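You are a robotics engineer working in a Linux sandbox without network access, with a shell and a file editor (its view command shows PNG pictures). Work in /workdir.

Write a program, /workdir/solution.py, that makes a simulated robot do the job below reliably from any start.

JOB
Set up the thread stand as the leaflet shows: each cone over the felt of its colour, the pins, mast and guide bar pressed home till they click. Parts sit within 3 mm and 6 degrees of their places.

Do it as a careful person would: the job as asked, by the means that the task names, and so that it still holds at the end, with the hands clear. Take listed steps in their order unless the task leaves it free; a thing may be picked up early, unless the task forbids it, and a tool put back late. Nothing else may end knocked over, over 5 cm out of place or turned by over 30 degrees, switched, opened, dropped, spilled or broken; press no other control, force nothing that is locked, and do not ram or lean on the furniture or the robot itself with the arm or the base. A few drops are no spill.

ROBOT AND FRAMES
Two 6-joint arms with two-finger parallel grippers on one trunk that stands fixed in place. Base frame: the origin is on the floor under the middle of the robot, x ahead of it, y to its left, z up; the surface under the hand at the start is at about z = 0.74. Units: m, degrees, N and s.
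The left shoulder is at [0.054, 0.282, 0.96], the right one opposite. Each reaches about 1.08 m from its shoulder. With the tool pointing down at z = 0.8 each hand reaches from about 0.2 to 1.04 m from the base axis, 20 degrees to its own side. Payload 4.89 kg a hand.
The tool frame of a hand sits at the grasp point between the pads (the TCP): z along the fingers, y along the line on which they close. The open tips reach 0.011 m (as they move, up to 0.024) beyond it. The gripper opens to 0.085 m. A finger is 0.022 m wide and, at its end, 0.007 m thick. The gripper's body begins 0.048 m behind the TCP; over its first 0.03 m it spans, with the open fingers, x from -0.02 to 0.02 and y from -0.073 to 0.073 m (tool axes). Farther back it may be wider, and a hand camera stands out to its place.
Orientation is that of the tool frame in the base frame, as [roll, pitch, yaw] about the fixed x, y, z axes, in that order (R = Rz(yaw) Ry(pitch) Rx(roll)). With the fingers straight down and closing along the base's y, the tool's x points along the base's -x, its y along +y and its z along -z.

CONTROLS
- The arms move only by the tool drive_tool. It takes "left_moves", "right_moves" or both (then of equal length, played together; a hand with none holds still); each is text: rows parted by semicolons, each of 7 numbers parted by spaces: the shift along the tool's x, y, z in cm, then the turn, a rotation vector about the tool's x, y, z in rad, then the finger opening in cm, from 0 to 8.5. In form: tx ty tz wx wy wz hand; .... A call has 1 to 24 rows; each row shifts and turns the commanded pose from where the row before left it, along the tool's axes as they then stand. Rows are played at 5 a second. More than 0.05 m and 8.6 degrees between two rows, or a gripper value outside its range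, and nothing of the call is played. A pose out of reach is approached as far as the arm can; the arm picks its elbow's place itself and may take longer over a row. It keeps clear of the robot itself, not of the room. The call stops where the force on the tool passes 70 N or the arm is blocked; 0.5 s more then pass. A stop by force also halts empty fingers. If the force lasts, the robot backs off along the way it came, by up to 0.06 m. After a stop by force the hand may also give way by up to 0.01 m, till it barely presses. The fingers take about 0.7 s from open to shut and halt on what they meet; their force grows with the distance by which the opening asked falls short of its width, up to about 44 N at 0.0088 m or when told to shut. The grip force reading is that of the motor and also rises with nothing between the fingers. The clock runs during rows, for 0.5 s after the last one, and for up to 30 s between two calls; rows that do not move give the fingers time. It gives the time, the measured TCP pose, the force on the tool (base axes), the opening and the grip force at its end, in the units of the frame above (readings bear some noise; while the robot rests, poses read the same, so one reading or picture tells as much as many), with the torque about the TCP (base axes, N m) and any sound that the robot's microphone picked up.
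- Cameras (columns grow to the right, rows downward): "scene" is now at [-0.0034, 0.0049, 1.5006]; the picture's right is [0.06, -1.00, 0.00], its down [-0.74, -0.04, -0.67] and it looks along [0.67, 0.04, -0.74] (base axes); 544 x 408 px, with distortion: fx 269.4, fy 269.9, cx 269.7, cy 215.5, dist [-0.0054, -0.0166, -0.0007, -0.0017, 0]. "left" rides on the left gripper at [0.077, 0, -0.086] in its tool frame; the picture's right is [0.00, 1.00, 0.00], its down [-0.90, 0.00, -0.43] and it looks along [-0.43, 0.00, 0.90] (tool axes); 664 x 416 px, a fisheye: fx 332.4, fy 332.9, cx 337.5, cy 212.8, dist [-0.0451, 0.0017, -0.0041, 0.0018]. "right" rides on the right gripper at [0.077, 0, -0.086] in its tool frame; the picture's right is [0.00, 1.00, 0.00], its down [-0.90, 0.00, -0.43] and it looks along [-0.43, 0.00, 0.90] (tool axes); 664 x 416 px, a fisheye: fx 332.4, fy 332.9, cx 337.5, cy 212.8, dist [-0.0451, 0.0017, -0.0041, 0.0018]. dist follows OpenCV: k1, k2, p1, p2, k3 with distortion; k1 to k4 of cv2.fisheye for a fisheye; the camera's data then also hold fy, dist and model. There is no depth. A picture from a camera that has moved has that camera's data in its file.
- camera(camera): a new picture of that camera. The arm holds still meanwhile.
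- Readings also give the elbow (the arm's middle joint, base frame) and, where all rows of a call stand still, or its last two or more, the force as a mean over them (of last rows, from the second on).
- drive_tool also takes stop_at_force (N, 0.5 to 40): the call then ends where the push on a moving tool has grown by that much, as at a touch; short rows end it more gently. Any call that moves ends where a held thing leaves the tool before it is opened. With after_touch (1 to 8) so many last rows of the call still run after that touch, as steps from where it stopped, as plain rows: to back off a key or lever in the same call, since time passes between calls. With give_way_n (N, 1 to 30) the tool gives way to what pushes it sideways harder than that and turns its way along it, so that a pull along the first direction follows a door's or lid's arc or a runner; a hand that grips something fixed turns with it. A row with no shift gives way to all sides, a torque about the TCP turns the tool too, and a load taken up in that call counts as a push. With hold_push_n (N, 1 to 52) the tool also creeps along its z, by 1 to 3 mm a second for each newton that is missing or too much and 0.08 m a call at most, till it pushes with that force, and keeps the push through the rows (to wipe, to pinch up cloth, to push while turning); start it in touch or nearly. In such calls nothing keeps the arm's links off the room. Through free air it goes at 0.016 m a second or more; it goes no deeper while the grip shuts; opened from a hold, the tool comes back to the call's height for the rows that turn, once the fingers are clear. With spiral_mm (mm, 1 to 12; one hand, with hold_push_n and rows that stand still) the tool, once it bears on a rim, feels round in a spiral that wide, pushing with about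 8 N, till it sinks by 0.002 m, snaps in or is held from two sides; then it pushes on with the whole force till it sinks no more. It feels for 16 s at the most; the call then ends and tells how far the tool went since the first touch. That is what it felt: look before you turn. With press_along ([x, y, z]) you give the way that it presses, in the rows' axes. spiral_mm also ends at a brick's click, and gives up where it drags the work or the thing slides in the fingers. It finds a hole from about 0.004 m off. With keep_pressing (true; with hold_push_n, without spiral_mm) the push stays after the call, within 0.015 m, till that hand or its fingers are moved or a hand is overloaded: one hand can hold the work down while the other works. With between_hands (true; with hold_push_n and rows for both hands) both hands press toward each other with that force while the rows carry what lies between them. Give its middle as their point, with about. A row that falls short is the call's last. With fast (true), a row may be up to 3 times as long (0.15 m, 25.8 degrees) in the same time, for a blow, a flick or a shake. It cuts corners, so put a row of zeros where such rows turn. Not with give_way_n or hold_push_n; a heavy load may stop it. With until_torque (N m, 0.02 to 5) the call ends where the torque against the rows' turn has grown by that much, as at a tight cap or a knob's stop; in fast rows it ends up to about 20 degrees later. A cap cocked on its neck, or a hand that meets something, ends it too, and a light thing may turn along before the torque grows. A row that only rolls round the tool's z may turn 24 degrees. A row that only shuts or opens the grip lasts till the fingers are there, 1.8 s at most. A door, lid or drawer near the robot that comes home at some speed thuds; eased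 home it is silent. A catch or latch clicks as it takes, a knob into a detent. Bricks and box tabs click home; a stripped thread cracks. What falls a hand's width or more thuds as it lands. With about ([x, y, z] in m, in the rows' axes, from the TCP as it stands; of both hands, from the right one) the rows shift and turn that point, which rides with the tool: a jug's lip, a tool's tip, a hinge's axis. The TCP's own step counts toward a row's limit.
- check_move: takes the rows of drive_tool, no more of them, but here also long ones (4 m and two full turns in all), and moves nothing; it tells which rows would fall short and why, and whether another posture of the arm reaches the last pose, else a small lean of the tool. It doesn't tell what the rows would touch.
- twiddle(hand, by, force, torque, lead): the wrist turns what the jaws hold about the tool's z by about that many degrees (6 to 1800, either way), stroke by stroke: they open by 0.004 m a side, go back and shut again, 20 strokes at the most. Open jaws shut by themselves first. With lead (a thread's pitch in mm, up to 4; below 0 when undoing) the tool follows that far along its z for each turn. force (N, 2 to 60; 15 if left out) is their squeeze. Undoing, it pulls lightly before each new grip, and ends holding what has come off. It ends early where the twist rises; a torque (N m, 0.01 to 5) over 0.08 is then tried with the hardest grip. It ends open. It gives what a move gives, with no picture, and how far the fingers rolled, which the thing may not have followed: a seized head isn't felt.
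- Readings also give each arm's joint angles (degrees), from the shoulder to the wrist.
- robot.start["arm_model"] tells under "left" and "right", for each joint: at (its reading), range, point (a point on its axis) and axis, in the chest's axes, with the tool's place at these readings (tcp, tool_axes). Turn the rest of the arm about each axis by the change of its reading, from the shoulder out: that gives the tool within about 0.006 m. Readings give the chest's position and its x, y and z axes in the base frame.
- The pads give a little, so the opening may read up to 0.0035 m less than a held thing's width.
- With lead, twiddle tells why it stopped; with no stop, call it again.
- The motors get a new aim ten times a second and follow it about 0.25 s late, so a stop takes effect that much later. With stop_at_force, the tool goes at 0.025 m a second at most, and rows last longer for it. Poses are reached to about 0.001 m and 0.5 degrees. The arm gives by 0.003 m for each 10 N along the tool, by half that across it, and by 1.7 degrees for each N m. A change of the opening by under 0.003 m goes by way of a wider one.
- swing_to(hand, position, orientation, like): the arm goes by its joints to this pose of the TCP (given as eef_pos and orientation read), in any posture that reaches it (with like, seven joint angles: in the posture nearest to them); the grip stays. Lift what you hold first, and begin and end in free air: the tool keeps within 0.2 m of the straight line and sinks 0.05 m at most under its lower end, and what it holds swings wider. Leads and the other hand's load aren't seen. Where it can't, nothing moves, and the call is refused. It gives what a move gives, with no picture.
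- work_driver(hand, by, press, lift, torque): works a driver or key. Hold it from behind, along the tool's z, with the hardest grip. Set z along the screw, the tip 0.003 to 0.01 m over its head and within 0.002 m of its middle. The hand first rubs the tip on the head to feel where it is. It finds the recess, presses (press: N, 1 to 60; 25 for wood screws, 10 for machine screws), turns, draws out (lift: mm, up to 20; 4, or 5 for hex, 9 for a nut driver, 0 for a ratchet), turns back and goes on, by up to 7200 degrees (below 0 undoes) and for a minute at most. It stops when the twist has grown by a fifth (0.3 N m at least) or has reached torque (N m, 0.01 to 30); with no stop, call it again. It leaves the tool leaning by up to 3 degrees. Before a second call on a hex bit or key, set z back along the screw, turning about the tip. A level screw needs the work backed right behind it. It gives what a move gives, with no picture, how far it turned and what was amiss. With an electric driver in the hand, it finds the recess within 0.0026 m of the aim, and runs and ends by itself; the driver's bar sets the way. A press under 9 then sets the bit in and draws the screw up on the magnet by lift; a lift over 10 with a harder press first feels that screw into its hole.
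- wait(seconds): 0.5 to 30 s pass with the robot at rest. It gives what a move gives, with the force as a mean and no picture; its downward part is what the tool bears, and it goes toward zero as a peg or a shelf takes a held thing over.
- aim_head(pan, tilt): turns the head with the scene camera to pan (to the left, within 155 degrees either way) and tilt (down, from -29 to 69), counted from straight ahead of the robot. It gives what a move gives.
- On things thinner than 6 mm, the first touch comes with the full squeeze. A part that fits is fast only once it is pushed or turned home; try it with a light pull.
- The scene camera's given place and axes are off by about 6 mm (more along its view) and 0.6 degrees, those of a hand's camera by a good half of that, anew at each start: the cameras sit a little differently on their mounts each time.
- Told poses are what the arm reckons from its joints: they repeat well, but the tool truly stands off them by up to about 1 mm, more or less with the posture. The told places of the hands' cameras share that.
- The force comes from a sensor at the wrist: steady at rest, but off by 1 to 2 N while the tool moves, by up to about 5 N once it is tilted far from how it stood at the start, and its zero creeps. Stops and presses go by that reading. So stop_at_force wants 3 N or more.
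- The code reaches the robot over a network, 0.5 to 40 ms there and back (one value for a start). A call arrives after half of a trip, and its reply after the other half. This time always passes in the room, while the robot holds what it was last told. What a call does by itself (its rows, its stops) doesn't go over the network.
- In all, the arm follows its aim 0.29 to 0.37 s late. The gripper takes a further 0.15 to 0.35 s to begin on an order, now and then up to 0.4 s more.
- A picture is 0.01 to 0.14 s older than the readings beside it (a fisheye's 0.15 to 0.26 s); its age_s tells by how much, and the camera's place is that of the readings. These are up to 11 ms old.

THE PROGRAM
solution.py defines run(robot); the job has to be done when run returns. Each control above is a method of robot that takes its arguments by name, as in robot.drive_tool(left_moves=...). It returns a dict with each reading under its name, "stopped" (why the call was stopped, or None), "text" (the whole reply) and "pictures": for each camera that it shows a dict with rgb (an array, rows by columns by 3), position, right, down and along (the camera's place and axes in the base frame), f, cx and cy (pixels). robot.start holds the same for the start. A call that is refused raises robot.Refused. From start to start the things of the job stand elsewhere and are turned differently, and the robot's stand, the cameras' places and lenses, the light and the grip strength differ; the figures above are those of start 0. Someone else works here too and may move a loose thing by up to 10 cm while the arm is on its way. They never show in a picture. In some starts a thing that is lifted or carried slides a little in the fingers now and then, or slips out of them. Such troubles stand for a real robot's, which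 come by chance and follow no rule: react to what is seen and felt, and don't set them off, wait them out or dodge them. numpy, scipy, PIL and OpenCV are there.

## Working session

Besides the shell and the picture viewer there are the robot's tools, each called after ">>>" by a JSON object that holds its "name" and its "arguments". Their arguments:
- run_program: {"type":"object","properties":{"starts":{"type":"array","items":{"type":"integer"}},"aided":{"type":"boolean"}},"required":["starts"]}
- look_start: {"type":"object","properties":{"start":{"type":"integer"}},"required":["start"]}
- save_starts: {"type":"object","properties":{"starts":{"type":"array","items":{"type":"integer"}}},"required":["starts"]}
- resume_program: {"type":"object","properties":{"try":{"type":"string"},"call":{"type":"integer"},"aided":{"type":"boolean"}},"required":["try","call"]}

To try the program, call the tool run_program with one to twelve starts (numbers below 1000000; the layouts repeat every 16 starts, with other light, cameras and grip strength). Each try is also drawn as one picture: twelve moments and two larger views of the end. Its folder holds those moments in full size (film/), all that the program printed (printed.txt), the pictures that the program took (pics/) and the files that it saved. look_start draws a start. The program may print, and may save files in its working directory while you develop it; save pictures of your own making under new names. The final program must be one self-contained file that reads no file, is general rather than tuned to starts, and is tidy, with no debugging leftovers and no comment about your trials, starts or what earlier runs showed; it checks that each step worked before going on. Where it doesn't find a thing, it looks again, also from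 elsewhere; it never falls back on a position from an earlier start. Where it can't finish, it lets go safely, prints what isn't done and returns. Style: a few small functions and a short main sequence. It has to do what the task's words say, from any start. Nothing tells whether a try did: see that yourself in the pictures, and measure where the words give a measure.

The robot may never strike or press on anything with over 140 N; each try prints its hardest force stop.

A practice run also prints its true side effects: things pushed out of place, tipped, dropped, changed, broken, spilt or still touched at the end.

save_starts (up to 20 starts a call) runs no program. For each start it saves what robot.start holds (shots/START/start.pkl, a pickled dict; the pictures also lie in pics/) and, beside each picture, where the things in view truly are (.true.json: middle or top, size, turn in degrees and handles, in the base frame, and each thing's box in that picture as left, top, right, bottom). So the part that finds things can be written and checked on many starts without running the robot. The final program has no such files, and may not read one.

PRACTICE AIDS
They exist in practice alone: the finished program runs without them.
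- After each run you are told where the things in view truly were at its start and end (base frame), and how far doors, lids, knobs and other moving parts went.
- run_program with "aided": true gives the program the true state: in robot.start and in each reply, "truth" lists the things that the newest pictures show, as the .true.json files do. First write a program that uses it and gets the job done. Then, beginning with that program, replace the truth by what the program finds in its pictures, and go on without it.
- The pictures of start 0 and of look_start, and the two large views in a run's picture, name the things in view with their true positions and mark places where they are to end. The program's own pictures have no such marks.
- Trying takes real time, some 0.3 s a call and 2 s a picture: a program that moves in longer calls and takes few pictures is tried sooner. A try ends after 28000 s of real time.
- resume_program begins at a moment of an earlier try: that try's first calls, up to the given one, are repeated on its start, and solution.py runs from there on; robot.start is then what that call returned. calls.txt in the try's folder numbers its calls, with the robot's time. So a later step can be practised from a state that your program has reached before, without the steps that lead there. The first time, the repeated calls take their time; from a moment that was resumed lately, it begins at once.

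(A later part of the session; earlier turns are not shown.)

>>> {"name": "run_program", "arguments": {"starts": [88,89,90,91,92,93,94,95,96,97,98,99], "aided": false}}

```text
start 88: the program ran to its end; ended at 485 s after 295 calls; force stops 0; side effects: none; picture: runs/019_start88/film.png
truly, at the start (base frame, m): thread stand base middle [0.747, 0.078, 0.749], turned -89.0 degrees; black cone holder middle [0.517, 0.284, 0.757], turned -2.0 degrees; yellow thread cone middle [0.712, -0.124, 0.774], turned -99.0 degrees; blue spool cap middle [0.806, -0.217, 0.747], turned -65.0 degrees; black cone holder middle [0.815, 0.427, 0.757], turned 178.0 degrees; green thread cone middle [0.904, 0.198, 0.774], turned 108.0 degrees; blue spool cap middle [0.534, -0.003, 0.747], turned 93.0 degrees; black cone holder middle [0.589, 0.27, 0.757], turned -114.0 degrees; red thread cone middle [0.547, 0.105, 0.774], turned -26.0 degrees; blue spool cap middle [0.647, -0.009, 0.747], turned -90.0 degrees; spool pin middle [0.73, 0.351, 0.804], turned -106.0 degrees; spool pin middle [0.783, 0.336, 0.804], turned -106.0 degrees; spool pin middle [0.836, 0.32, 0.804], turned -106.0 degrees; flat mast middle [0.898, 0.302, 0.832], turned -106.0 degrees; orange guide bar middle [0.892, 0.044, 0.748], turned 91.0 degrees; wooden pin block middle [0.816, 0.326, 0.752], turned -106.0 degrees
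truly, at the end (base frame, m): thread stand base middle [0.747, 0.078, 0.749], turned -89.0 degrees; black cone holder middle [0.733, 0.078, 0.778], turned -1.0 degrees; yellow thread cone middle [0.731, 0.165, 0.798], turned -97.0 degrees; blue spool cap middle [0.736, -0.011, 0.839], turned -65.0 degrees; black cone holder middle [0.735, -0.01, 0.778], turned 160.0 degrees; green thread cone middle [0.734, 0.078, 0.798], turned 93.0 degrees; blue spool cap middle [0.733, 0.078, 0.839], turned 124.0 degrees; black cone holder middle [0.731, 0.166, 0.778], turned -109.0 degrees; red thread cone middle [0.735, -0.009, 0.798], turned -55.0 degrees; blue spool cap middle [0.732, 0.165, 0.839], turned -72.0 degrees; spool pin middle [0.731, 0.166, 0.799], turned -104.0 degrees; spool pin middle [0.733, 0.078, 0.798], turned -104.0 degrees; flat mast middle [0.785, 0.079, 0.827], turned -89.0 degrees; orange guide bar middle [0.785, 0.079, 0.904], turned 91.0 degrees
the stand is set up

start 89: the program ran to its end; ended at 551 s after 295 calls; force stops 0; side effects: none; picture: runs/019_start89/film.png
truly, at the start (base frame, m): thread stand base middle [0.674, -0.135, 0.749], turned 175.0 degrees; black cone holder middle [0.667, 0.101, 0.757], turned -93.0 degrees; yellow thread cone middle [0.854, -0.451, 0.774], turned -126.0 degrees; blue spool cap middle [0.587, -0.287, 0.747], turned 23.0 degrees; black cone holder middle [0.897, 0.31, 0.757], turned 138.0 degrees; green thread cone middle [0.694, -0.259, 0.774], turned 7.0 degrees; blue spool cap middle [0.964, -0.205, 0.747], turned -13.0 degrees; black cone holder middle [0.774, 0.279, 0.757], turned 158.0 degrees; red thread cone middle [0.807, -0.355, 0.774], turned 53.0 degrees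; blue spool cap middle [0.709, -0.383, 0.747], turned 19.0 degrees; spool pin middle [0.756, 0.162, 0.804], turned -120.0 degrees; spool pin middle [0.804, 0.134, 0.804], turned -120.0 degrees; spool pin middle [0.851, 0.107, 0.804], turned -120.0 degrees; flat mast middle [0.908, 0.074, 0.832], turned -120.0 degrees; orange guide bar middle [0.878, -0.123, 0.748], turned -92.0 degrees; wooden pin block middle [0.834, 0.117, 0.752], turned -120.0 degrees
truly, at the end (base frame, m): thread stand base middle [0.674, -0.135, 0.749], turned 175.0 degrees; black cone holder middle [0.763, -0.129, 0.778], turned -32.0 degrees; yellow thread cone middle [0.763, -0.129, 0.798], turned -72.0 degrees; blue spool cap middle [0.763, -0.129, 0.839], turned 108.0 degrees; black cone holder middle [0.588, -0.113, 0.778], turned 45.0 degrees; green thread cone middle [0.675, -0.121, 0.798], turned 48.0 degrees; blue spool cap middle [0.588, -0.113, 0.839], turned 58.0 degrees; red thread cone middle [0.589, -0.113, 0.798], turned 95.0 degrees; blue spool cap middle [0.675, -0.121, 0.839], turned 119.0 degrees; spool pin middle [0.763, -0.129, 0.798], turned 160.0 degrees; spool pin middle [0.675, -0.121, 0.798], turned 160.0 degrees; spool pin middle [0.588, -0.113, 0.798], turned 176.0 degrees; flat mast middle [0.671, -0.173, 0.827], turned 175.0 degrees; orange guide bar middle [0.671, -0.173, 0.904], turned 174.0 degrees
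the stand is set up

start 90: the program ran to its end; ended at 607 s after 329 calls; force stops 0; side effects: none; picture: runs/019_start90/film.png
truly, at the start (base frame, m): thread stand base middle [0.654, 0.058, 0.749], turned -84.0 degrees; black cone holder middle [0.446, 0.177, 0.757], turned -104.0 degrees; yellow thread cone middle [0.867, 0.19, 0.774], turned 69.0 degrees; blue spool cap middle [0.678, -0.184, 0.747], turned 100.0 degrees; black cone holder middle [0.601, 0.369, 0.757], turned -170.0 degrees; green thread cone middle [0.54, -0.199, 0.774], turned 35.0 degrees; blue spool cap middle [0.796, -0.297, 0.747], turned 36.0 degrees; black cone holder middle [0.884, 0.375, 0.757], turned -177.0 degrees; red thread cone middle [0.848, -0.121, 0.774], turned 60.0 degrees; blue spool cap middle [0.494, -0.043, 0.747], turned -43.0 degrees; spool pin middle [0.609, 0.277, 0.804], turned -90.0 degrees; spool pin middle [0.664, 0.277, 0.804], turned -90.0 degrees; spool pin middle [0.719, 0.277, 0.804], turned -90.0 degrees; flat mast middle [0.784, 0.278, 0.832], turned -90.0 degrees; orange guide bar middle [0.825, 0.049, 0.748], turned 48.0 degrees; wooden pin block middle [0.699, 0.277, 0.752], turned -90.0 degrees
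truly, at the end (base frame, m): thread stand base middle [0.654, 0.058, 0.749], turned -84.0 degrees; black cone holder middle [0.631, 0.144, 0.778], turned -81.0 degrees; yellow thread cone middle [0.631, 0.144, 0.798], turned 44.0 degrees; blue spool cap middle [0.64, 0.056, 0.839], turned 91.0 degrees; black cone holder middle [0.64, 0.056, 0.778], turned 176.0 degrees; green thread cone middle [0.64, 0.057, 0.798], turned 51.0 degrees; blue spool cap middle [0.649, -0.032, 0.839], turned 41.0 degrees; black cone holder middle [0.649, -0.031, 0.778], turned -167.0 degrees; red thread cone middle [0.649, -0.031, 0.798], turned 96.0 degrees; blue spool cap middle [0.631, 0.144, 0.839], turned -8.0 degrees; spool pin middle [0.631, 0.144, 0.798], turned -85.0 degrees; spool pin middle [0.64, 0.056, 0.798], turned -85.0 degrees; spool pin middle [0.649, -0.031, 0.799], turned -85.0 degrees; flat mast middle [0.692, 0.062, 0.827], turned -84.0 degrees; orange guide bar middle [0.692, 0.062, 0.904], turned 96.0 degrees
the stand is set up

start 91: the program ran to its end; ended at 584 s after 342 calls; force stops 0; side effects: none; picture: runs/019_start91/film.png
truly, at the start (base frame, m): thread stand base middle [0.72, -0.05, 0.749], turned -90.0 degrees; black cone holder middle [0.557, -0.038, 0.757], turned 28.0 degrees; yellow thread cone middle [0.862, -0.301, 0.774], turned 178.0 degrees; blue spool cap middle [0.831, -0.161, 0.747], turned -69.0 degrees; black cone holder middle [0.617, 0.315, 0.757], turned 101.0 degrees; green thread cone middle [0.629, -0.45, 0.774], turned -102.0 degrees; blue spool cap middle [0.557, -0.249, 0.747], turned -150.0 degrees; black cone holder middle [0.856, -0.042, 0.757], turned 174.0 degrees; red thread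 cone middle [0.577, -0.149, 0.774], turned -119.0 degrees; blue spool cap middle [0.924, -0.321, 0.747], turned 5.0 degrees; spool pin middle [0.679, 0.163, 0.804], turned -83.0 degrees; spool pin middle [0.734, 0.17, 0.804], turned -83.0 degrees; spool pin middle [0.789, 0.177, 0.804], turned -83.0 degrees; flat mast middle [0.853, 0.185, 0.832], turned -83.0 degrees; orange guide bar middle [0.929, -0.077, 0.748], turned 87.0 degrees; wooden pin block middle [0.769, 0.175, 0.752], turned -83.0 degrees
truly, at the end (base frame, m): thread stand base middle [0.72, -0.05, 0.749], turned -90.0 degrees; yellow thread cone middle [0.706, 0.038, 0.798], turned -173.0 degrees; blue spool cap middle [0.706, -0.05, 0.839], turned -84.0 degrees; black cone holder middle [0.706, 0.038, 0.778], turned 109.0 degrees; green thread cone middle [0.706, -0.05, 0.798], turned -43.0 degrees; blue spool cap middle [0.706, 0.038, 0.839], turned -106.0 degrees; red thread cone middle [0.706, -0.138, 0.798], turned -119.0 degrees; blue spool cap middle [0.706, -0.138, 0.839], turned 7.0 degrees; spool pin middle [0.706, 0.038, 0.798], turned -75.0 degrees; spool pin middle [0.706, -0.05, 0.798], turned -75.0 degrees; spool pin middle [0.706, -0.138, 0.799], turned -106.0 degrees; flat mast middle [0.758, -0.05, 0.827], turned -90.0 degrees; orange guide bar middle [0.758, -0.05, 0.904], turned 90.0 degrees
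the holder slipped out of the fingers
the stand is set up

start 92: the program ran to its end; ended at 501 s after 290 calls; force stops 0; side effects: none; picture: runs/019_start92/film.png
truly, at the start (base frame, m): thread stand base middle [0.733, 0.09, 0.749], turned 180.0 degrees; black cone holder middle [1.025, 0.325, 0.757], turned -103.0 degrees; yellow thread cone middle [0.637, -0.342, 0.774], turned 179.0 degrees; blue spool cap middle [0.798, -0.25, 0.747], turned -126.0 degrees; black cone holder middle [0.641, 0.278, 0.757], turned 33.0 degrees; green thread cone middle [0.763, -0.363, 0.774], turned 64.0 degrees; blue spool cap middle [0.771, -0.189, 0.747], turned 24.0 degrees; black cone holder middle [0.931, 0.037, 0.757], turned 174.0 degrees; red thread cone middle [0.927, -0.048, 0.774], turned 37.0 degrees; blue spool cap middle [0.88, -0.214, 0.747], turned -174.0 degrees; spool pin middle [0.751, 0.199, 0.804], turned -90.0 degrees; spool pin middle [0.806, 0.198, 0.804], turned -90.0 degrees; spool pin middle [0.861, 0.198, 0.804], turned -90.0 degrees; flat mast middle [0.926, 0.198, 0.832], turned -90.0 degrees; orange guide bar middle [0.727, -0.064, 0.748], turned 165.0 degrees; wooden pin block middle [0.841, 0.198, 0.752], turned -90.0 degrees
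truly, at the end (base frame, m): thread stand base middle [0.733, 0.09, 0.749], turned 180.0 degrees; black cone holder middle [0.645, 0.105, 0.778], turned 155.0 degrees; yellow thread cone middle [0.821, 0.104, 0.798], turned -157.0 degrees; blue spool cap middle [0.645, 0.105, 0.839], turned -14.0 degrees; black cone holder middle [0.821, 0.104, 0.778], turned -66.0 degrees; green thread cone middle [0.734, 0.104, 0.798], turned 109.0 degrees; blue spool cap middle [0.733, 0.105, 0.839], turned 130.0 degrees; black cone holder middle [0.733, 0.104, 0.778], turned 151.0 degrees; red thread cone middle [0.645, 0.105, 0.798], turned 82.0 degrees; blue spool cap middle [0.821, 0.104, 0.839], turned -116.0 degrees; spool pin middle [0.733, 0.104, 0.799], turned -180.0 degrees; spool pin middle [0.645, 0.105, 0.799], turned 180.0 degrees; flat mast middle [0.733, 0.052, 0.827], turned 180.0 degrees; orange guide bar middle [0.733, 0.052, 0.904], turned 179.0 degrees
the stand is set up

start 93: the program ran to its end; ended at 535 s after 319 calls; force stops 0; side effects: none; picture: runs/019_start93/film.png
truly, at the start (base frame, m): thread stand base middle [0.635, 0.031, 0.749], turned -95.0 degrees; black cone holder middle [0.502, 0.365, 0.757], turned 81.0 degrees; yellow thread cone middle [0.569, -0.203, 0.774], turned 177.0 degrees; blue spool cap middle [0.655, -0.199, 0.747], turned 53.0 degrees; black cone holder middle [0.582, 0.317, 0.757], turned -43.0 degrees; green thread cone middle [0.485, -0.071, 0.774], turned 86.0 degrees; blue spool cap middle [0.796, -0.254, 0.747], turned -105.0 degrees; black cone holder middle [0.829, 0.185, 0.757], turned 78.0 degrees; red thread cone middle [0.482, 0.095, 0.774], turned 61.0 degrees;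 blue spool cap middle [0.842, -0.189, 0.747], turned 42.0 degrees; spool pin middle [0.539, 0.24, 0.804], turned -96.0 degrees; spool pin middle [0.594, 0.234, 0.804], turned -96.0 degrees; spool pin middle [0.648, 0.228, 0.804], turned -96.0 degrees; flat mast middle [0.713, 0.221, 0.832], turned -96.0 degrees; orange guide bar middle [0.754, -0.047, 0.748], turned 81.0 degrees; wooden pin block middle [0.628, 0.23, 0.752], turned -96.0 degrees
truly, at the end (base frame, m): thread stand base middle [0.635, 0.031, 0.749], turned -95.0 degrees; black cone holder middle [0.628, 0.119, 0.778], turned 63.0 degrees; yellow thread cone middle [0.629, 0.119, 0.798], turned -173.0 degrees; blue spool cap middle [0.628, 0.119, 0.839], turned 77.0 degrees; black cone holder middle [0.62, 0.032, 0.778], turned -133.0 degrees; green thread cone middle [0.62, 0.032, 0.798], turned 97.0 degrees; blue spool cap middle [0.614, -0.056, 0.839], turned -110.0 degrees; black cone holder middle [0.614, -0.056, 0.778], turned 64.0 degrees; red thread cone middle [0.615, -0.055, 0.798], turned 56.0 degrees; blue spool cap middle [0.621, 0.031, 0.839], turned 38.0 degrees; spool pin middle [0.628, 0.119, 0.799], turned -95.0 degrees; spool pin middle [0.621, 0.032, 0.799], turned -94.0 degrees; spool pin middle [0.614, -0.056, 0.799], turned -95.0 degrees; flat mast middle [0.672, 0.028, 0.827], turned -95.0 degrees; orange guide bar middle [0.672, 0.028, 0.904], turned 86.0 degrees; wooden pin block middle [0.629, 0.231, 0.752], turned -97.0 degrees
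the stand is set up

start 94: the program ran to its end; ended at 699 s after 361 calls; force stops 0; side effects: none; picture: runs/019_start94/film.png
truly, at the start (base frame, m): thread stand base middle [0.754, -0.003, 0.749], turned -89.0 degrees; black cone holder middle [0.631, -0.002, 0.757], turned 149.0 degrees; yellow thread cone middle [0.596, -0.23, 0.774], turned 159.0 degrees; blue spool cap middle [0.759, -0.4, 0.747], turned -152.0 degrees; black cone holder middle [0.579, 0.349, 0.757], turned -102.0 degrees; green thread cone middle [0.893, -0.141, 0.774], turned -110.0 degrees; blue spool cap middle [0.909, -0.25, 0.747], turned -178.0 degrees; black cone holder middle [0.487, 0.228, 0.757], turned 99.0 degrees; red thread cone middle [0.748, -0.29, 0.774], turned 167.0 degrees; blue spool cap middle [0.625, -0.157, 0.747], turned -114.0 degrees; spool pin middle [0.684, 0.252, 0.804], turned -95.0 degrees; spool pin middle [0.739, 0.247, 0.804], turned -95.0 degrees; spool pin middle [0.794, 0.242, 0.804], turned -95.0 degrees; flat mast middle [0.859, 0.236, 0.832], turned -95.0 degrees; orange guide bar middle [0.873, 0.025, 0.748], turned 76.0 degrees; wooden pin block middle [0.774, 0.244, 0.752], turned -95.0 degrees
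truly, at the end (base frame, m): thread stand base middle [0.754, -0.003, 0.749], turned -89.0 degrees; yellow thread cone middle [0.738, 0.085, 0.798], turned -171.0 degrees; blue spool cap middle [0.741, -0.003, 0.839], turned -138.0 degrees; black cone holder middle [0.74, -0.003, 0.778], turned -110.0 degrees; green thread cone middle [0.74, -0.002, 0.798], turned -78.0 degrees; blue spool cap middle [0.742, -0.091, 0.839], turned -176.0 degrees; black cone holder middle [0.738, 0.085, 0.778], turned 114.0 degrees; red thread cone middle [0.742, -0.09, 0.798], turned -148.0 degrees; blue spool cap middle [0.738, 0.085, 0.839], turned -82.0 degrees; spool pin middle [0.738, 0.085, 0.799], turned -100.0 degrees; spool pin middle [0.74, -0.003, 0.799], turned -87.0 degrees; flat mast middle [0.792, -0.002, 0.827], turned -89.0 degrees; orange guide bar middle [0.792, -0.002, 0.904], turned 91.0 degrees
the holder slipped out of the fingers
the stand is set up

start 95: the program ran to its end; ended at 671 s after 371 calls; force stops 0; side effects: none; picture: runs/019_start95/film.png
truly, at the start (base frame, m): thread stand base middle [0.491, 0.145, 0.749], turned -23.0 degrees; black cone holder middle [0.846, 0.183, 0.757], turned -117.0 degrees; yellow thread cone middle [0.811, 0.038, 0.774], turned -128.0 degrees; blue spool cap middle [0.823, -0.15, 0.747], turned -36.0 degrees; black cone holder middle [0.826, 0.319, 0.757], turned 39.0 degrees; green thread cone middle [0.622, -0.321, 0.774], turned -172.0 degrees; blue spool cap middle [0.61, -0.002, 0.747], turned -156.0 degrees; black cone holder middle [0.768, 0.498, 0.757], turned 26.0 degrees; red thread cone middle [0.679, -0.128, 0.774], turned 108.0 degrees; blue spool cap middle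 [0.562, -0.145, 0.747], turned -135.0 degrees; spool pin middle [0.556, 0.326, 0.804], turned -89.0 degrees; spool pin middle [0.611, 0.327, 0.804], turned -89.0 degrees; spool pin middle [0.666, 0.328, 0.804], turned -89.0 degrees; flat mast middle [0.731, 0.33, 0.832], turned -89.0 degrees; orange guide bar middle [0.711, 0.103, 0.748], turned -75.0 degrees; wooden pin block middle [0.646, 0.328, 0.752], turned -89.0 degrees
truly, at the end (base frame, m): thread stand base middle [0.491, 0.145, 0.749], turned -23.0 degrees; black cone holder middle [0.567, 0.098, 0.778], turned -38.0 degrees; yellow thread cone middle [0.404, 0.166, 0.798], turned -107.0 degrees; blue spool cap middle [0.567, 0.099, 0.839], turned 15.0 degrees; black cone holder middle [0.404, 0.167, 0.778], turned 83.0 degrees; green thread cone middle [0.485, 0.133, 0.798], turned -150.0 degrees; blue spool cap middle [0.485, 0.133, 0.839], turned -165.0 degrees; black cone holder middle [0.485, 0.132, 0.778], turned 86.0 degrees; red thread cone middle [0.567, 0.098, 0.798], turned 115.0 degrees; blue spool cap middle [0.405, 0.167, 0.839], turned -91.0 degrees; spool pin middle [0.404, 0.167, 0.799], turned -28.0 degrees; spool pin middle [0.485, 0.132, 0.798], turned -23.0 degrees; flat mast middle [0.505, 0.18, 0.827], turned -23.0 degrees; orange guide bar middle [0.505, 0.18, 0.904], turned -23.0 degrees; wooden pin block middle [0.646, 0.328, 0.752], turned -89.0 degrees
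the stand is set up

start 96: the program ran to its end; ended at 516 s after 298 calls; force stops 0; side effects: none; picture: runs/019_start96/film.png
truly, at the start (base frame, m): thread stand base middle [0.695, 0.058, 0.749], turned -89.0 degrees; black cone holder middle [0.826, 0.428, 0.757], turned -139.0 degrees; yellow thread cone middle [0.86, -0.289, 0.774], turned -164.0 degrees; blue spool cap middle [0.69, -0.341, 0.747], turned 16.0 degrees; black cone holder middle [0.565, 0.278, 0.757], turned -143.0 degrees; green thread cone middle [0.454, -0.112, 0.774], turned 33.0 degrees; blue spool cap middle [0.794, -0.134, 0.747], turned 12.0 degrees; black cone holder middle [0.599, 0.426, 0.757], turned -102.0 degrees; red thread cone middle [0.538, 0.09, 0.774], turned 180.0 degrees; blue spool cap middle [0.789, -0.317, 0.747], turned -66.0 degrees; spool pin middle [0.666, 0.308, 0.804], turned -104.0 degrees; spool pin middle [0.719, 0.294, 0.804], turned -104.0 degrees; spool pin middle [0.772, 0.281, 0.804], turned -104.0 degrees; flat mast middle [0.835, 0.264, 0.832], turned -104.0 degrees; orange guide bar middle [0.833, 0.015, 0.748], turned -119.0 degrees; wooden pin block middle [0.753, 0.286, 0.752], turned -104.0 degrees
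truly, at the end (base frame, m): thread stand base middle [0.695, 0.058, 0.749], turned -89.0 degrees; black cone holder middle [0.682, -0.03, 0.778], turned -155.0 degrees; yellow thread cone middle [0.68, 0.146, 0.798], turned -131.0 degrees; blue spool cap middle [0.681, 0.058, 0.839], turned 18.0 degrees; black cone holder middle [0.68, 0.058, 0.778], turned -147.0 degrees; green thread cone middle [0.68, 0.058, 0.798], turned 65.0 degrees; blue spool cap middle [0.68, 0.146, 0.839], turned -2.0 degrees; black cone holder middle [0.679, 0.146, 0.778], turned -110.0 degrees; red thread cone middle [0.683, -0.03, 0.798], turned 151.0 degrees; blue spool cap middle [0.682, -0.03, 0.839], turned -65.0 degrees; spool pin middle [0.68, 0.146, 0.799], turned -104.0 degrees; spool pin middle [0.681, 0.058, 0.799], turned -104.0 degrees; spool pin middle [0.682, -0.03, 0.799], turned -88.0 degrees; flat mast middle [0.733, 0.059, 0.827], turned -90.0 degrees; orange guide bar middle [0.733, 0.059, 0.904], turned -89.0 degrees
the stand is set up

start 97: the program ran to its end; ended at 586 s after 318 calls; force stops 0; side effects: none; picture: runs/019_start97/film.png
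truly, at the start (base frame, m): thread stand base middle [0.648, 0.089, 0.749], turned 24.0 degrees; black cone holder middle [0.551, 0.247, 0.757], turned 124.0 degrees; yellow thread cone middle [0.946, -0.047, 0.774], turned 36.0 degrees; blue spool cap middle [1.044, -0.192, 0.747], turned -74.0 degrees; black cone holder middle [0.672, 0.457, 0.757], turned -12.0 degrees; green thread cone middle [0.688, -0.274, 0.774], turned 101.0 degrees; blue spool cap middle [0.866, 0.015, 0.747], turned 45.0 degrees; black cone holder middle [0.844, 0.432, 0.757], turned -120.0 degrees; red thread cone middle [0.643, -0.129, 0.774], turned 33.0 degrees; blue spool cap middle [0.865, -0.179, 0.747], turned 152.0 degrees; spool pin middle [0.735, 0.314, 0.804], turned -82.0 degrees; spool pin middle [0.79, 0.321, 0.804], turned -82.0 degrees; spool pin middle [0.844, 0.329, 0.804], turned -82.0 degrees; flat mast middle [0.909, 0.338, 0.832], turned -82.0 degrees; orange guide bar middle [0.929, 0.116, 0.748], turned -147.0 degrees; wooden pin block middle [0.825, 0.326, 0.752], turned -82.0 degrees
truly, at the end (base frame, m): thread stand base middle [0.648, 0.09, 0.749], turned 24.0 degrees; black cone holder middle [0.654, 0.077, 0.778], turned 92.0 degrees; yellow thread cone middle [0.574, 0.041, 0.798], turned 105.0 degrees; blue spool cap middle [0.735, 0.113, 0.839], turned 49.0 degrees; black cone holder middle [0.574, 0.041, 0.778], turned -88.0 degrees; green thread cone middle [0.654, 0.077, 0.798], turned 170.0 degrees; blue spool cap middle [0.574, 0.041, 0.839], turned 24.0 degrees; black cone holder middle [0.734, 0.113, 0.778], turned 160.0 degrees; red thread cone middle [0.735, 0.112, 0.798], turned 43.0 degrees; blue spool cap middle [0.654, 0.077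, 0.839], turned -89.0 degrees; spool pin middle [0.573, 0.041, 0.799], turned -172.0 degrees; spool pin middle [0.654, 0.077, 0.798], turned -156.0 degrees; flat mast middle [0.633, 0.124, 0.827], turned -156.0 degrees; orange guide bar middle [0.633, 0.124, 0.904], turned -156.0 degrees
the stand is set up

start 98: the program ran to its end; ended at 572 s after 318 calls; force stops 0; side effects: none; picture: runs/019_start98/film.png
truly, at the start (base frame, m): thread stand base middle [0.59, 0.031, 0.749], turned -3.0 degrees; black cone holder middle [0.737, 0.312, 0.757], turned 69.0 degrees; yellow thread cone middle [0.884, -0.138, 0.774], turned -88.0 degrees; blue spool cap middle [0.798, -0.097, 0.747], turned 36.0 degrees; black cone holder middle [0.52, 0.321, 0.757], turned 82.0 degrees; green thread cone middle [0.602, -0.136, 0.774], turned -177.0 degrees; blue spool cap middle [0.779, -0.317, 0.747], turned 100.0 degrees; black cone holder middle [0.841, 0.43, 0.757], turned 151.0 degrees; red thread cone middle [0.801, 0.066, 0.774], turned -128.0 degrees; blue spool cap middle [0.663, -0.142, 0.747], turned -176.0 degrees; spool pin middle [0.56, 0.168, 0.804], turned -86.0 degrees; spool pin middle [0.615, 0.172, 0.804], turned -86.0 degrees; spool pin middle [0.67, 0.175, 0.804], turned -86.0 degrees; flat mast middle [0.734, 0.179, 0.832], turned -86.0 degrees; orange guide bar middle [0.948, 0.169, 0.748], turned -105.0 degrees; wooden pin block middle [0.65, 0.174, 0.752], turned -86.0 degrees
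truly, at the end (base frame, m): thread stand base middle [0.589, 0.031, 0.749], turned -2.0 degrees; black cone holder middle [0.588, 0.017, 0.778], turned -27.0 degrees; yellow thread cone middle [0.5, 0.021, 0.798], turned -61.0 degrees; blue spool cap middle [0.589, 0.017, 0.839], turned 109.0 degrees; black cone holder middle [0.5, 0.021, 0.778], turned -16.0 degrees; green thread cone middle [0.588, 0.017, 0.798], turned -150.0 degrees; blue spool cap middle [0.501, 0.021, 0.839], turned -172.0 degrees; black cone holder middle [0.676, 0.013, 0.778], turned 44.0 degrees; red thread cone middle [0.677, 0.014, 0.798], turned -116.0 degrees; blue spool cap middle [0.676, 0.013, 0.839], turned -104.0 degrees; spool pin middle [0.501, 0.021, 0.799], turned -33.0 degrees; spool pin middle [0.589, 0.017, 0.799], turned -33.0 degrees; flat mast middle [0.591, 0.069, 0.827], turned 178.0 degrees; orange guide bar middle [0.591, 0.069, 0.904], turned -2.0 degrees
the stand is set up

start 99: the program ran to its end; ended at 759 s after 383 calls; force stops 0; side effects: none; picture: runs/019_start99/film.png
truly, at the start (base frame, m): thread stand base middle [0.732, 0.013, 0.749], turned -86.0 degrees; black cone holder middle [0.764, 0.45, 0.757], turned -150.0 degrees; yellow thread cone middle [0.757, -0.189, 0.774], turned 177.0 degrees; blue spool cap middle [0.86, -0.305, 0.747], turned -172.0 degrees; black cone holder middle [0.457, 0.263, 0.757], turned 31.0 degrees; green thread cone middle [0.474, -0.107, 0.774], turned 22.0 degrees; blue spool cap middle [0.657, -0.274, 0.747], turned -95.0 degrees; black cone holder middle [0.556, 0.205, 0.757], turned -107.0 degrees; red thread cone middle [0.613, 0.115, 0.774], turned 81.0 degrees; blue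 spool cap middle [0.898, 0.024, 0.747], turned 169.0 degrees; spool pin middle [0.677, 0.323, 0.804], turned -111.0 degrees; spool pin middle [0.728, 0.304, 0.804], turned -111.0 degrees; spool pin middle [0.78, 0.284, 0.804], turned -111.0 degrees; flat mast middle [0.84, 0.262, 0.832], turned -111.0 degrees; orange guide bar middle [0.611, -0.074, 0.748], turned 82.0 degrees; wooden pin block middle [0.761, 0.291, 0.752], turned -111.0 degrees
truly, at the end (base frame, m): thread stand base middle [0.732, 0.013, 0.749], turned -86.0 degrees; black cone holder middle [0.718, 0.012, 0.778], turned -154.0 degrees; yellow thread cone middle [0.712, 0.099, 0.798], turned -164.0 degrees; blue spool cap middle [0.713, 0.1, 0.839], turned 152.0 degrees; black cone holder middle [0.712, 0.1, 0.778], turned 29.0 degrees; green thread cone middle [0.719, 0.011, 0.798], turned 27.0 degrees; blue spool cap middle [0.719, 0.012, 0.839], turned -127.0 degrees; red thread cone middle [0.726, -0.075, 0.798], turned 55.0 degrees; blue spool cap middle [0.726, -0.076, 0.839], turned -171.0 degrees; spool pin middle [0.712, 0.1, 0.799], turned -116.0 degrees; spool pin middle [0.718, 0.012, 0.799], turned -101.0 degrees; spool pin middle [0.725, -0.076, 0.799], turned -85.0 degrees; flat mast middle [0.77, 0.016, 0.827], turned -86.0 degrees; orange guide bar middle [0.77, 0.016, 0.904], turned 94.0 degrees
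the cap slipped out of the fingers
the cap slipped out of the fingers
the stand is set up
```

View /workdir/runs/019_start91/film.png

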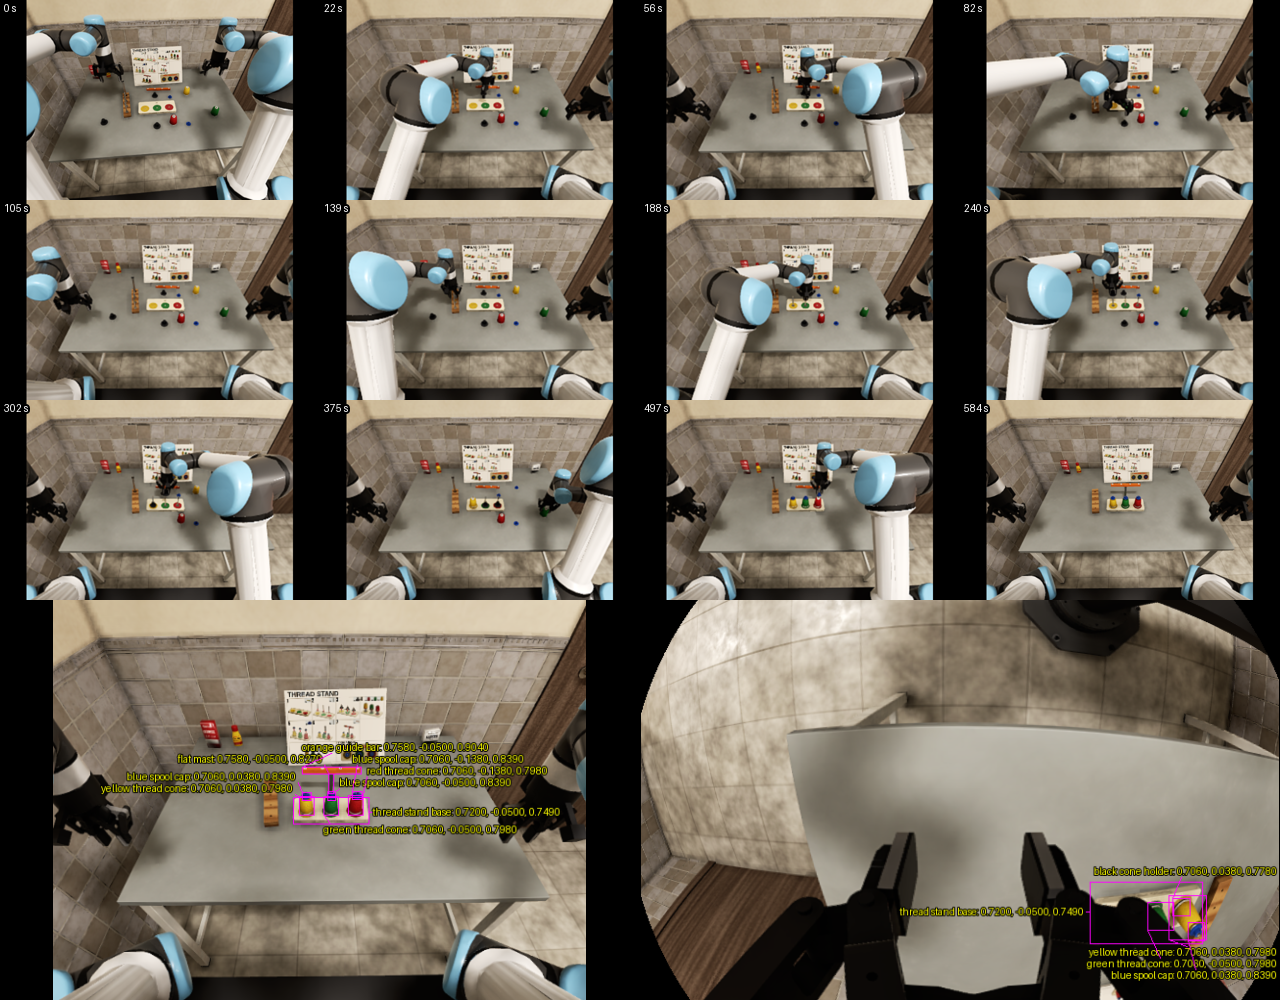

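View /workdir/runs/019_start99/film.png

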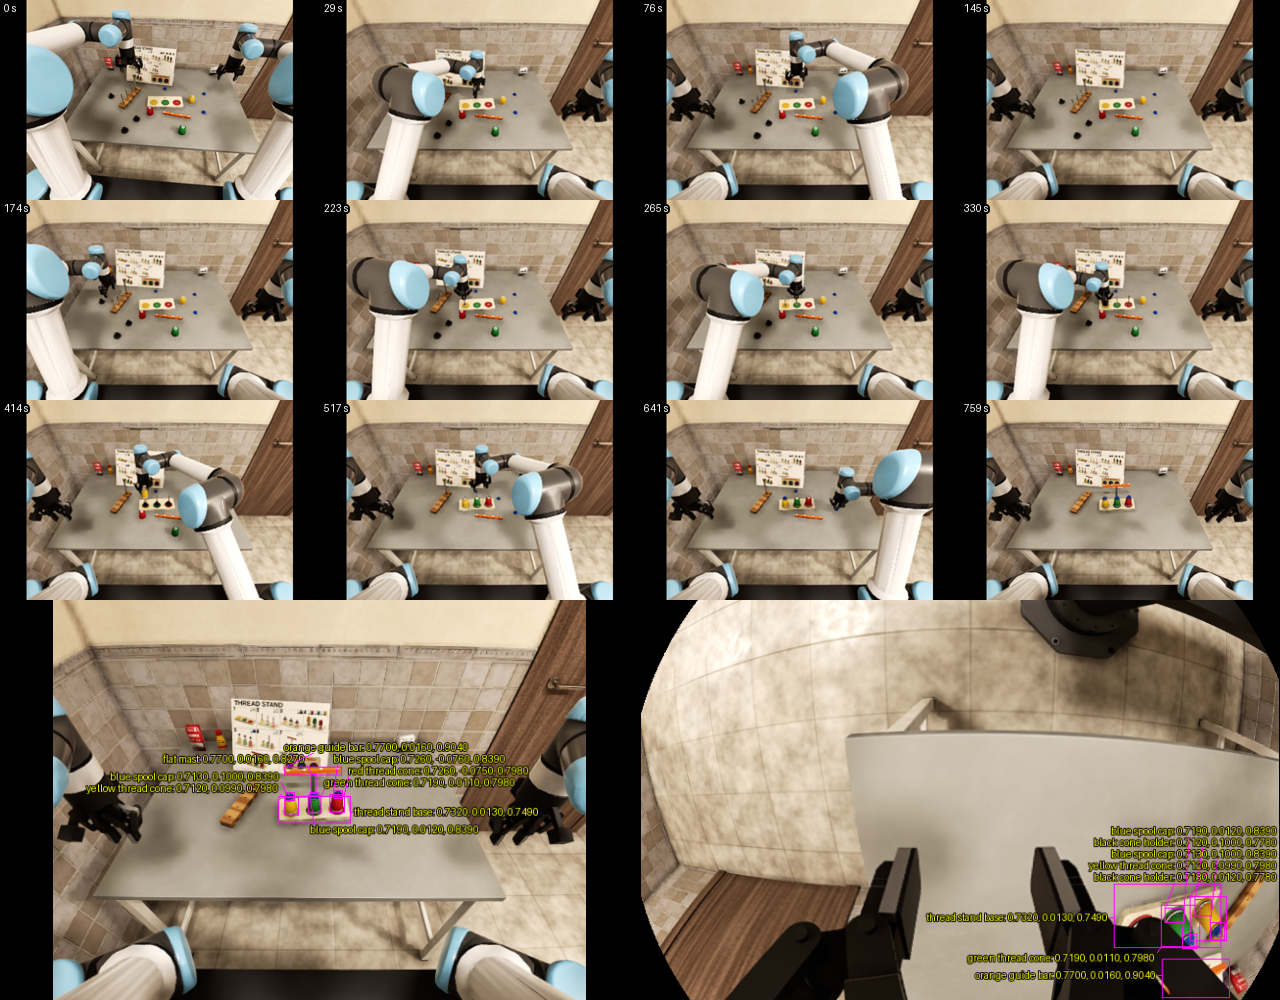

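```bash
cd /workdir; ls runs/019_start91; for s in 88 89 90 91 92 93 94 95 96 97 98 99; do echo "$s: snaps $(grep -o -i 'snap' runs/019_start$s/calls.txt | wc -l) thuds $(grep -o -i 'thud' runs/019_start$s/calls.txt | wc -l) | $(cat runs/019_start$s/printed.txt | tr '\n' ';' | cut -c1-200)"; done; head -5 runs/019_start91/calls.txt | cut -c1-250
```

```text
calls.txt
film
film.png
pics
printed.txt
solution.py
88: snaps 0 thuds 0 | the stand is set up;
89: snaps 0 thuds 0 | the stand is set up;
90: snaps 0 thuds 0 | the stand is set up;
91: snaps 0 thuds 0 | the holder slipped out of the fingers;the stand is set up;
92: snaps 0 thuds 0 | the stand is set up;
93: snaps 0 thuds 0 | the stand is set up;
94: snaps 0 thuds 0 | the holder slipped out of the fingers;the stand is set up;
95: snaps 0 thuds 0 | the stand is set up;
96: snaps 0 thuds 0 | the stand is set up;
97: snaps 0 thuds 0 | the stand is set up;
98: snaps 0 thuds 0 | the stand is set up;
99: snaps 0 thuds 0 | the cap slipped out of the fingers;the cap slipped out of the fingers;the stand is set up;
1 1.1 s aim_head
2 3.9 s drive_tool
3 6.5 s drive_tool
4 6.6 s camera
5 17.1 s drive_tool
```

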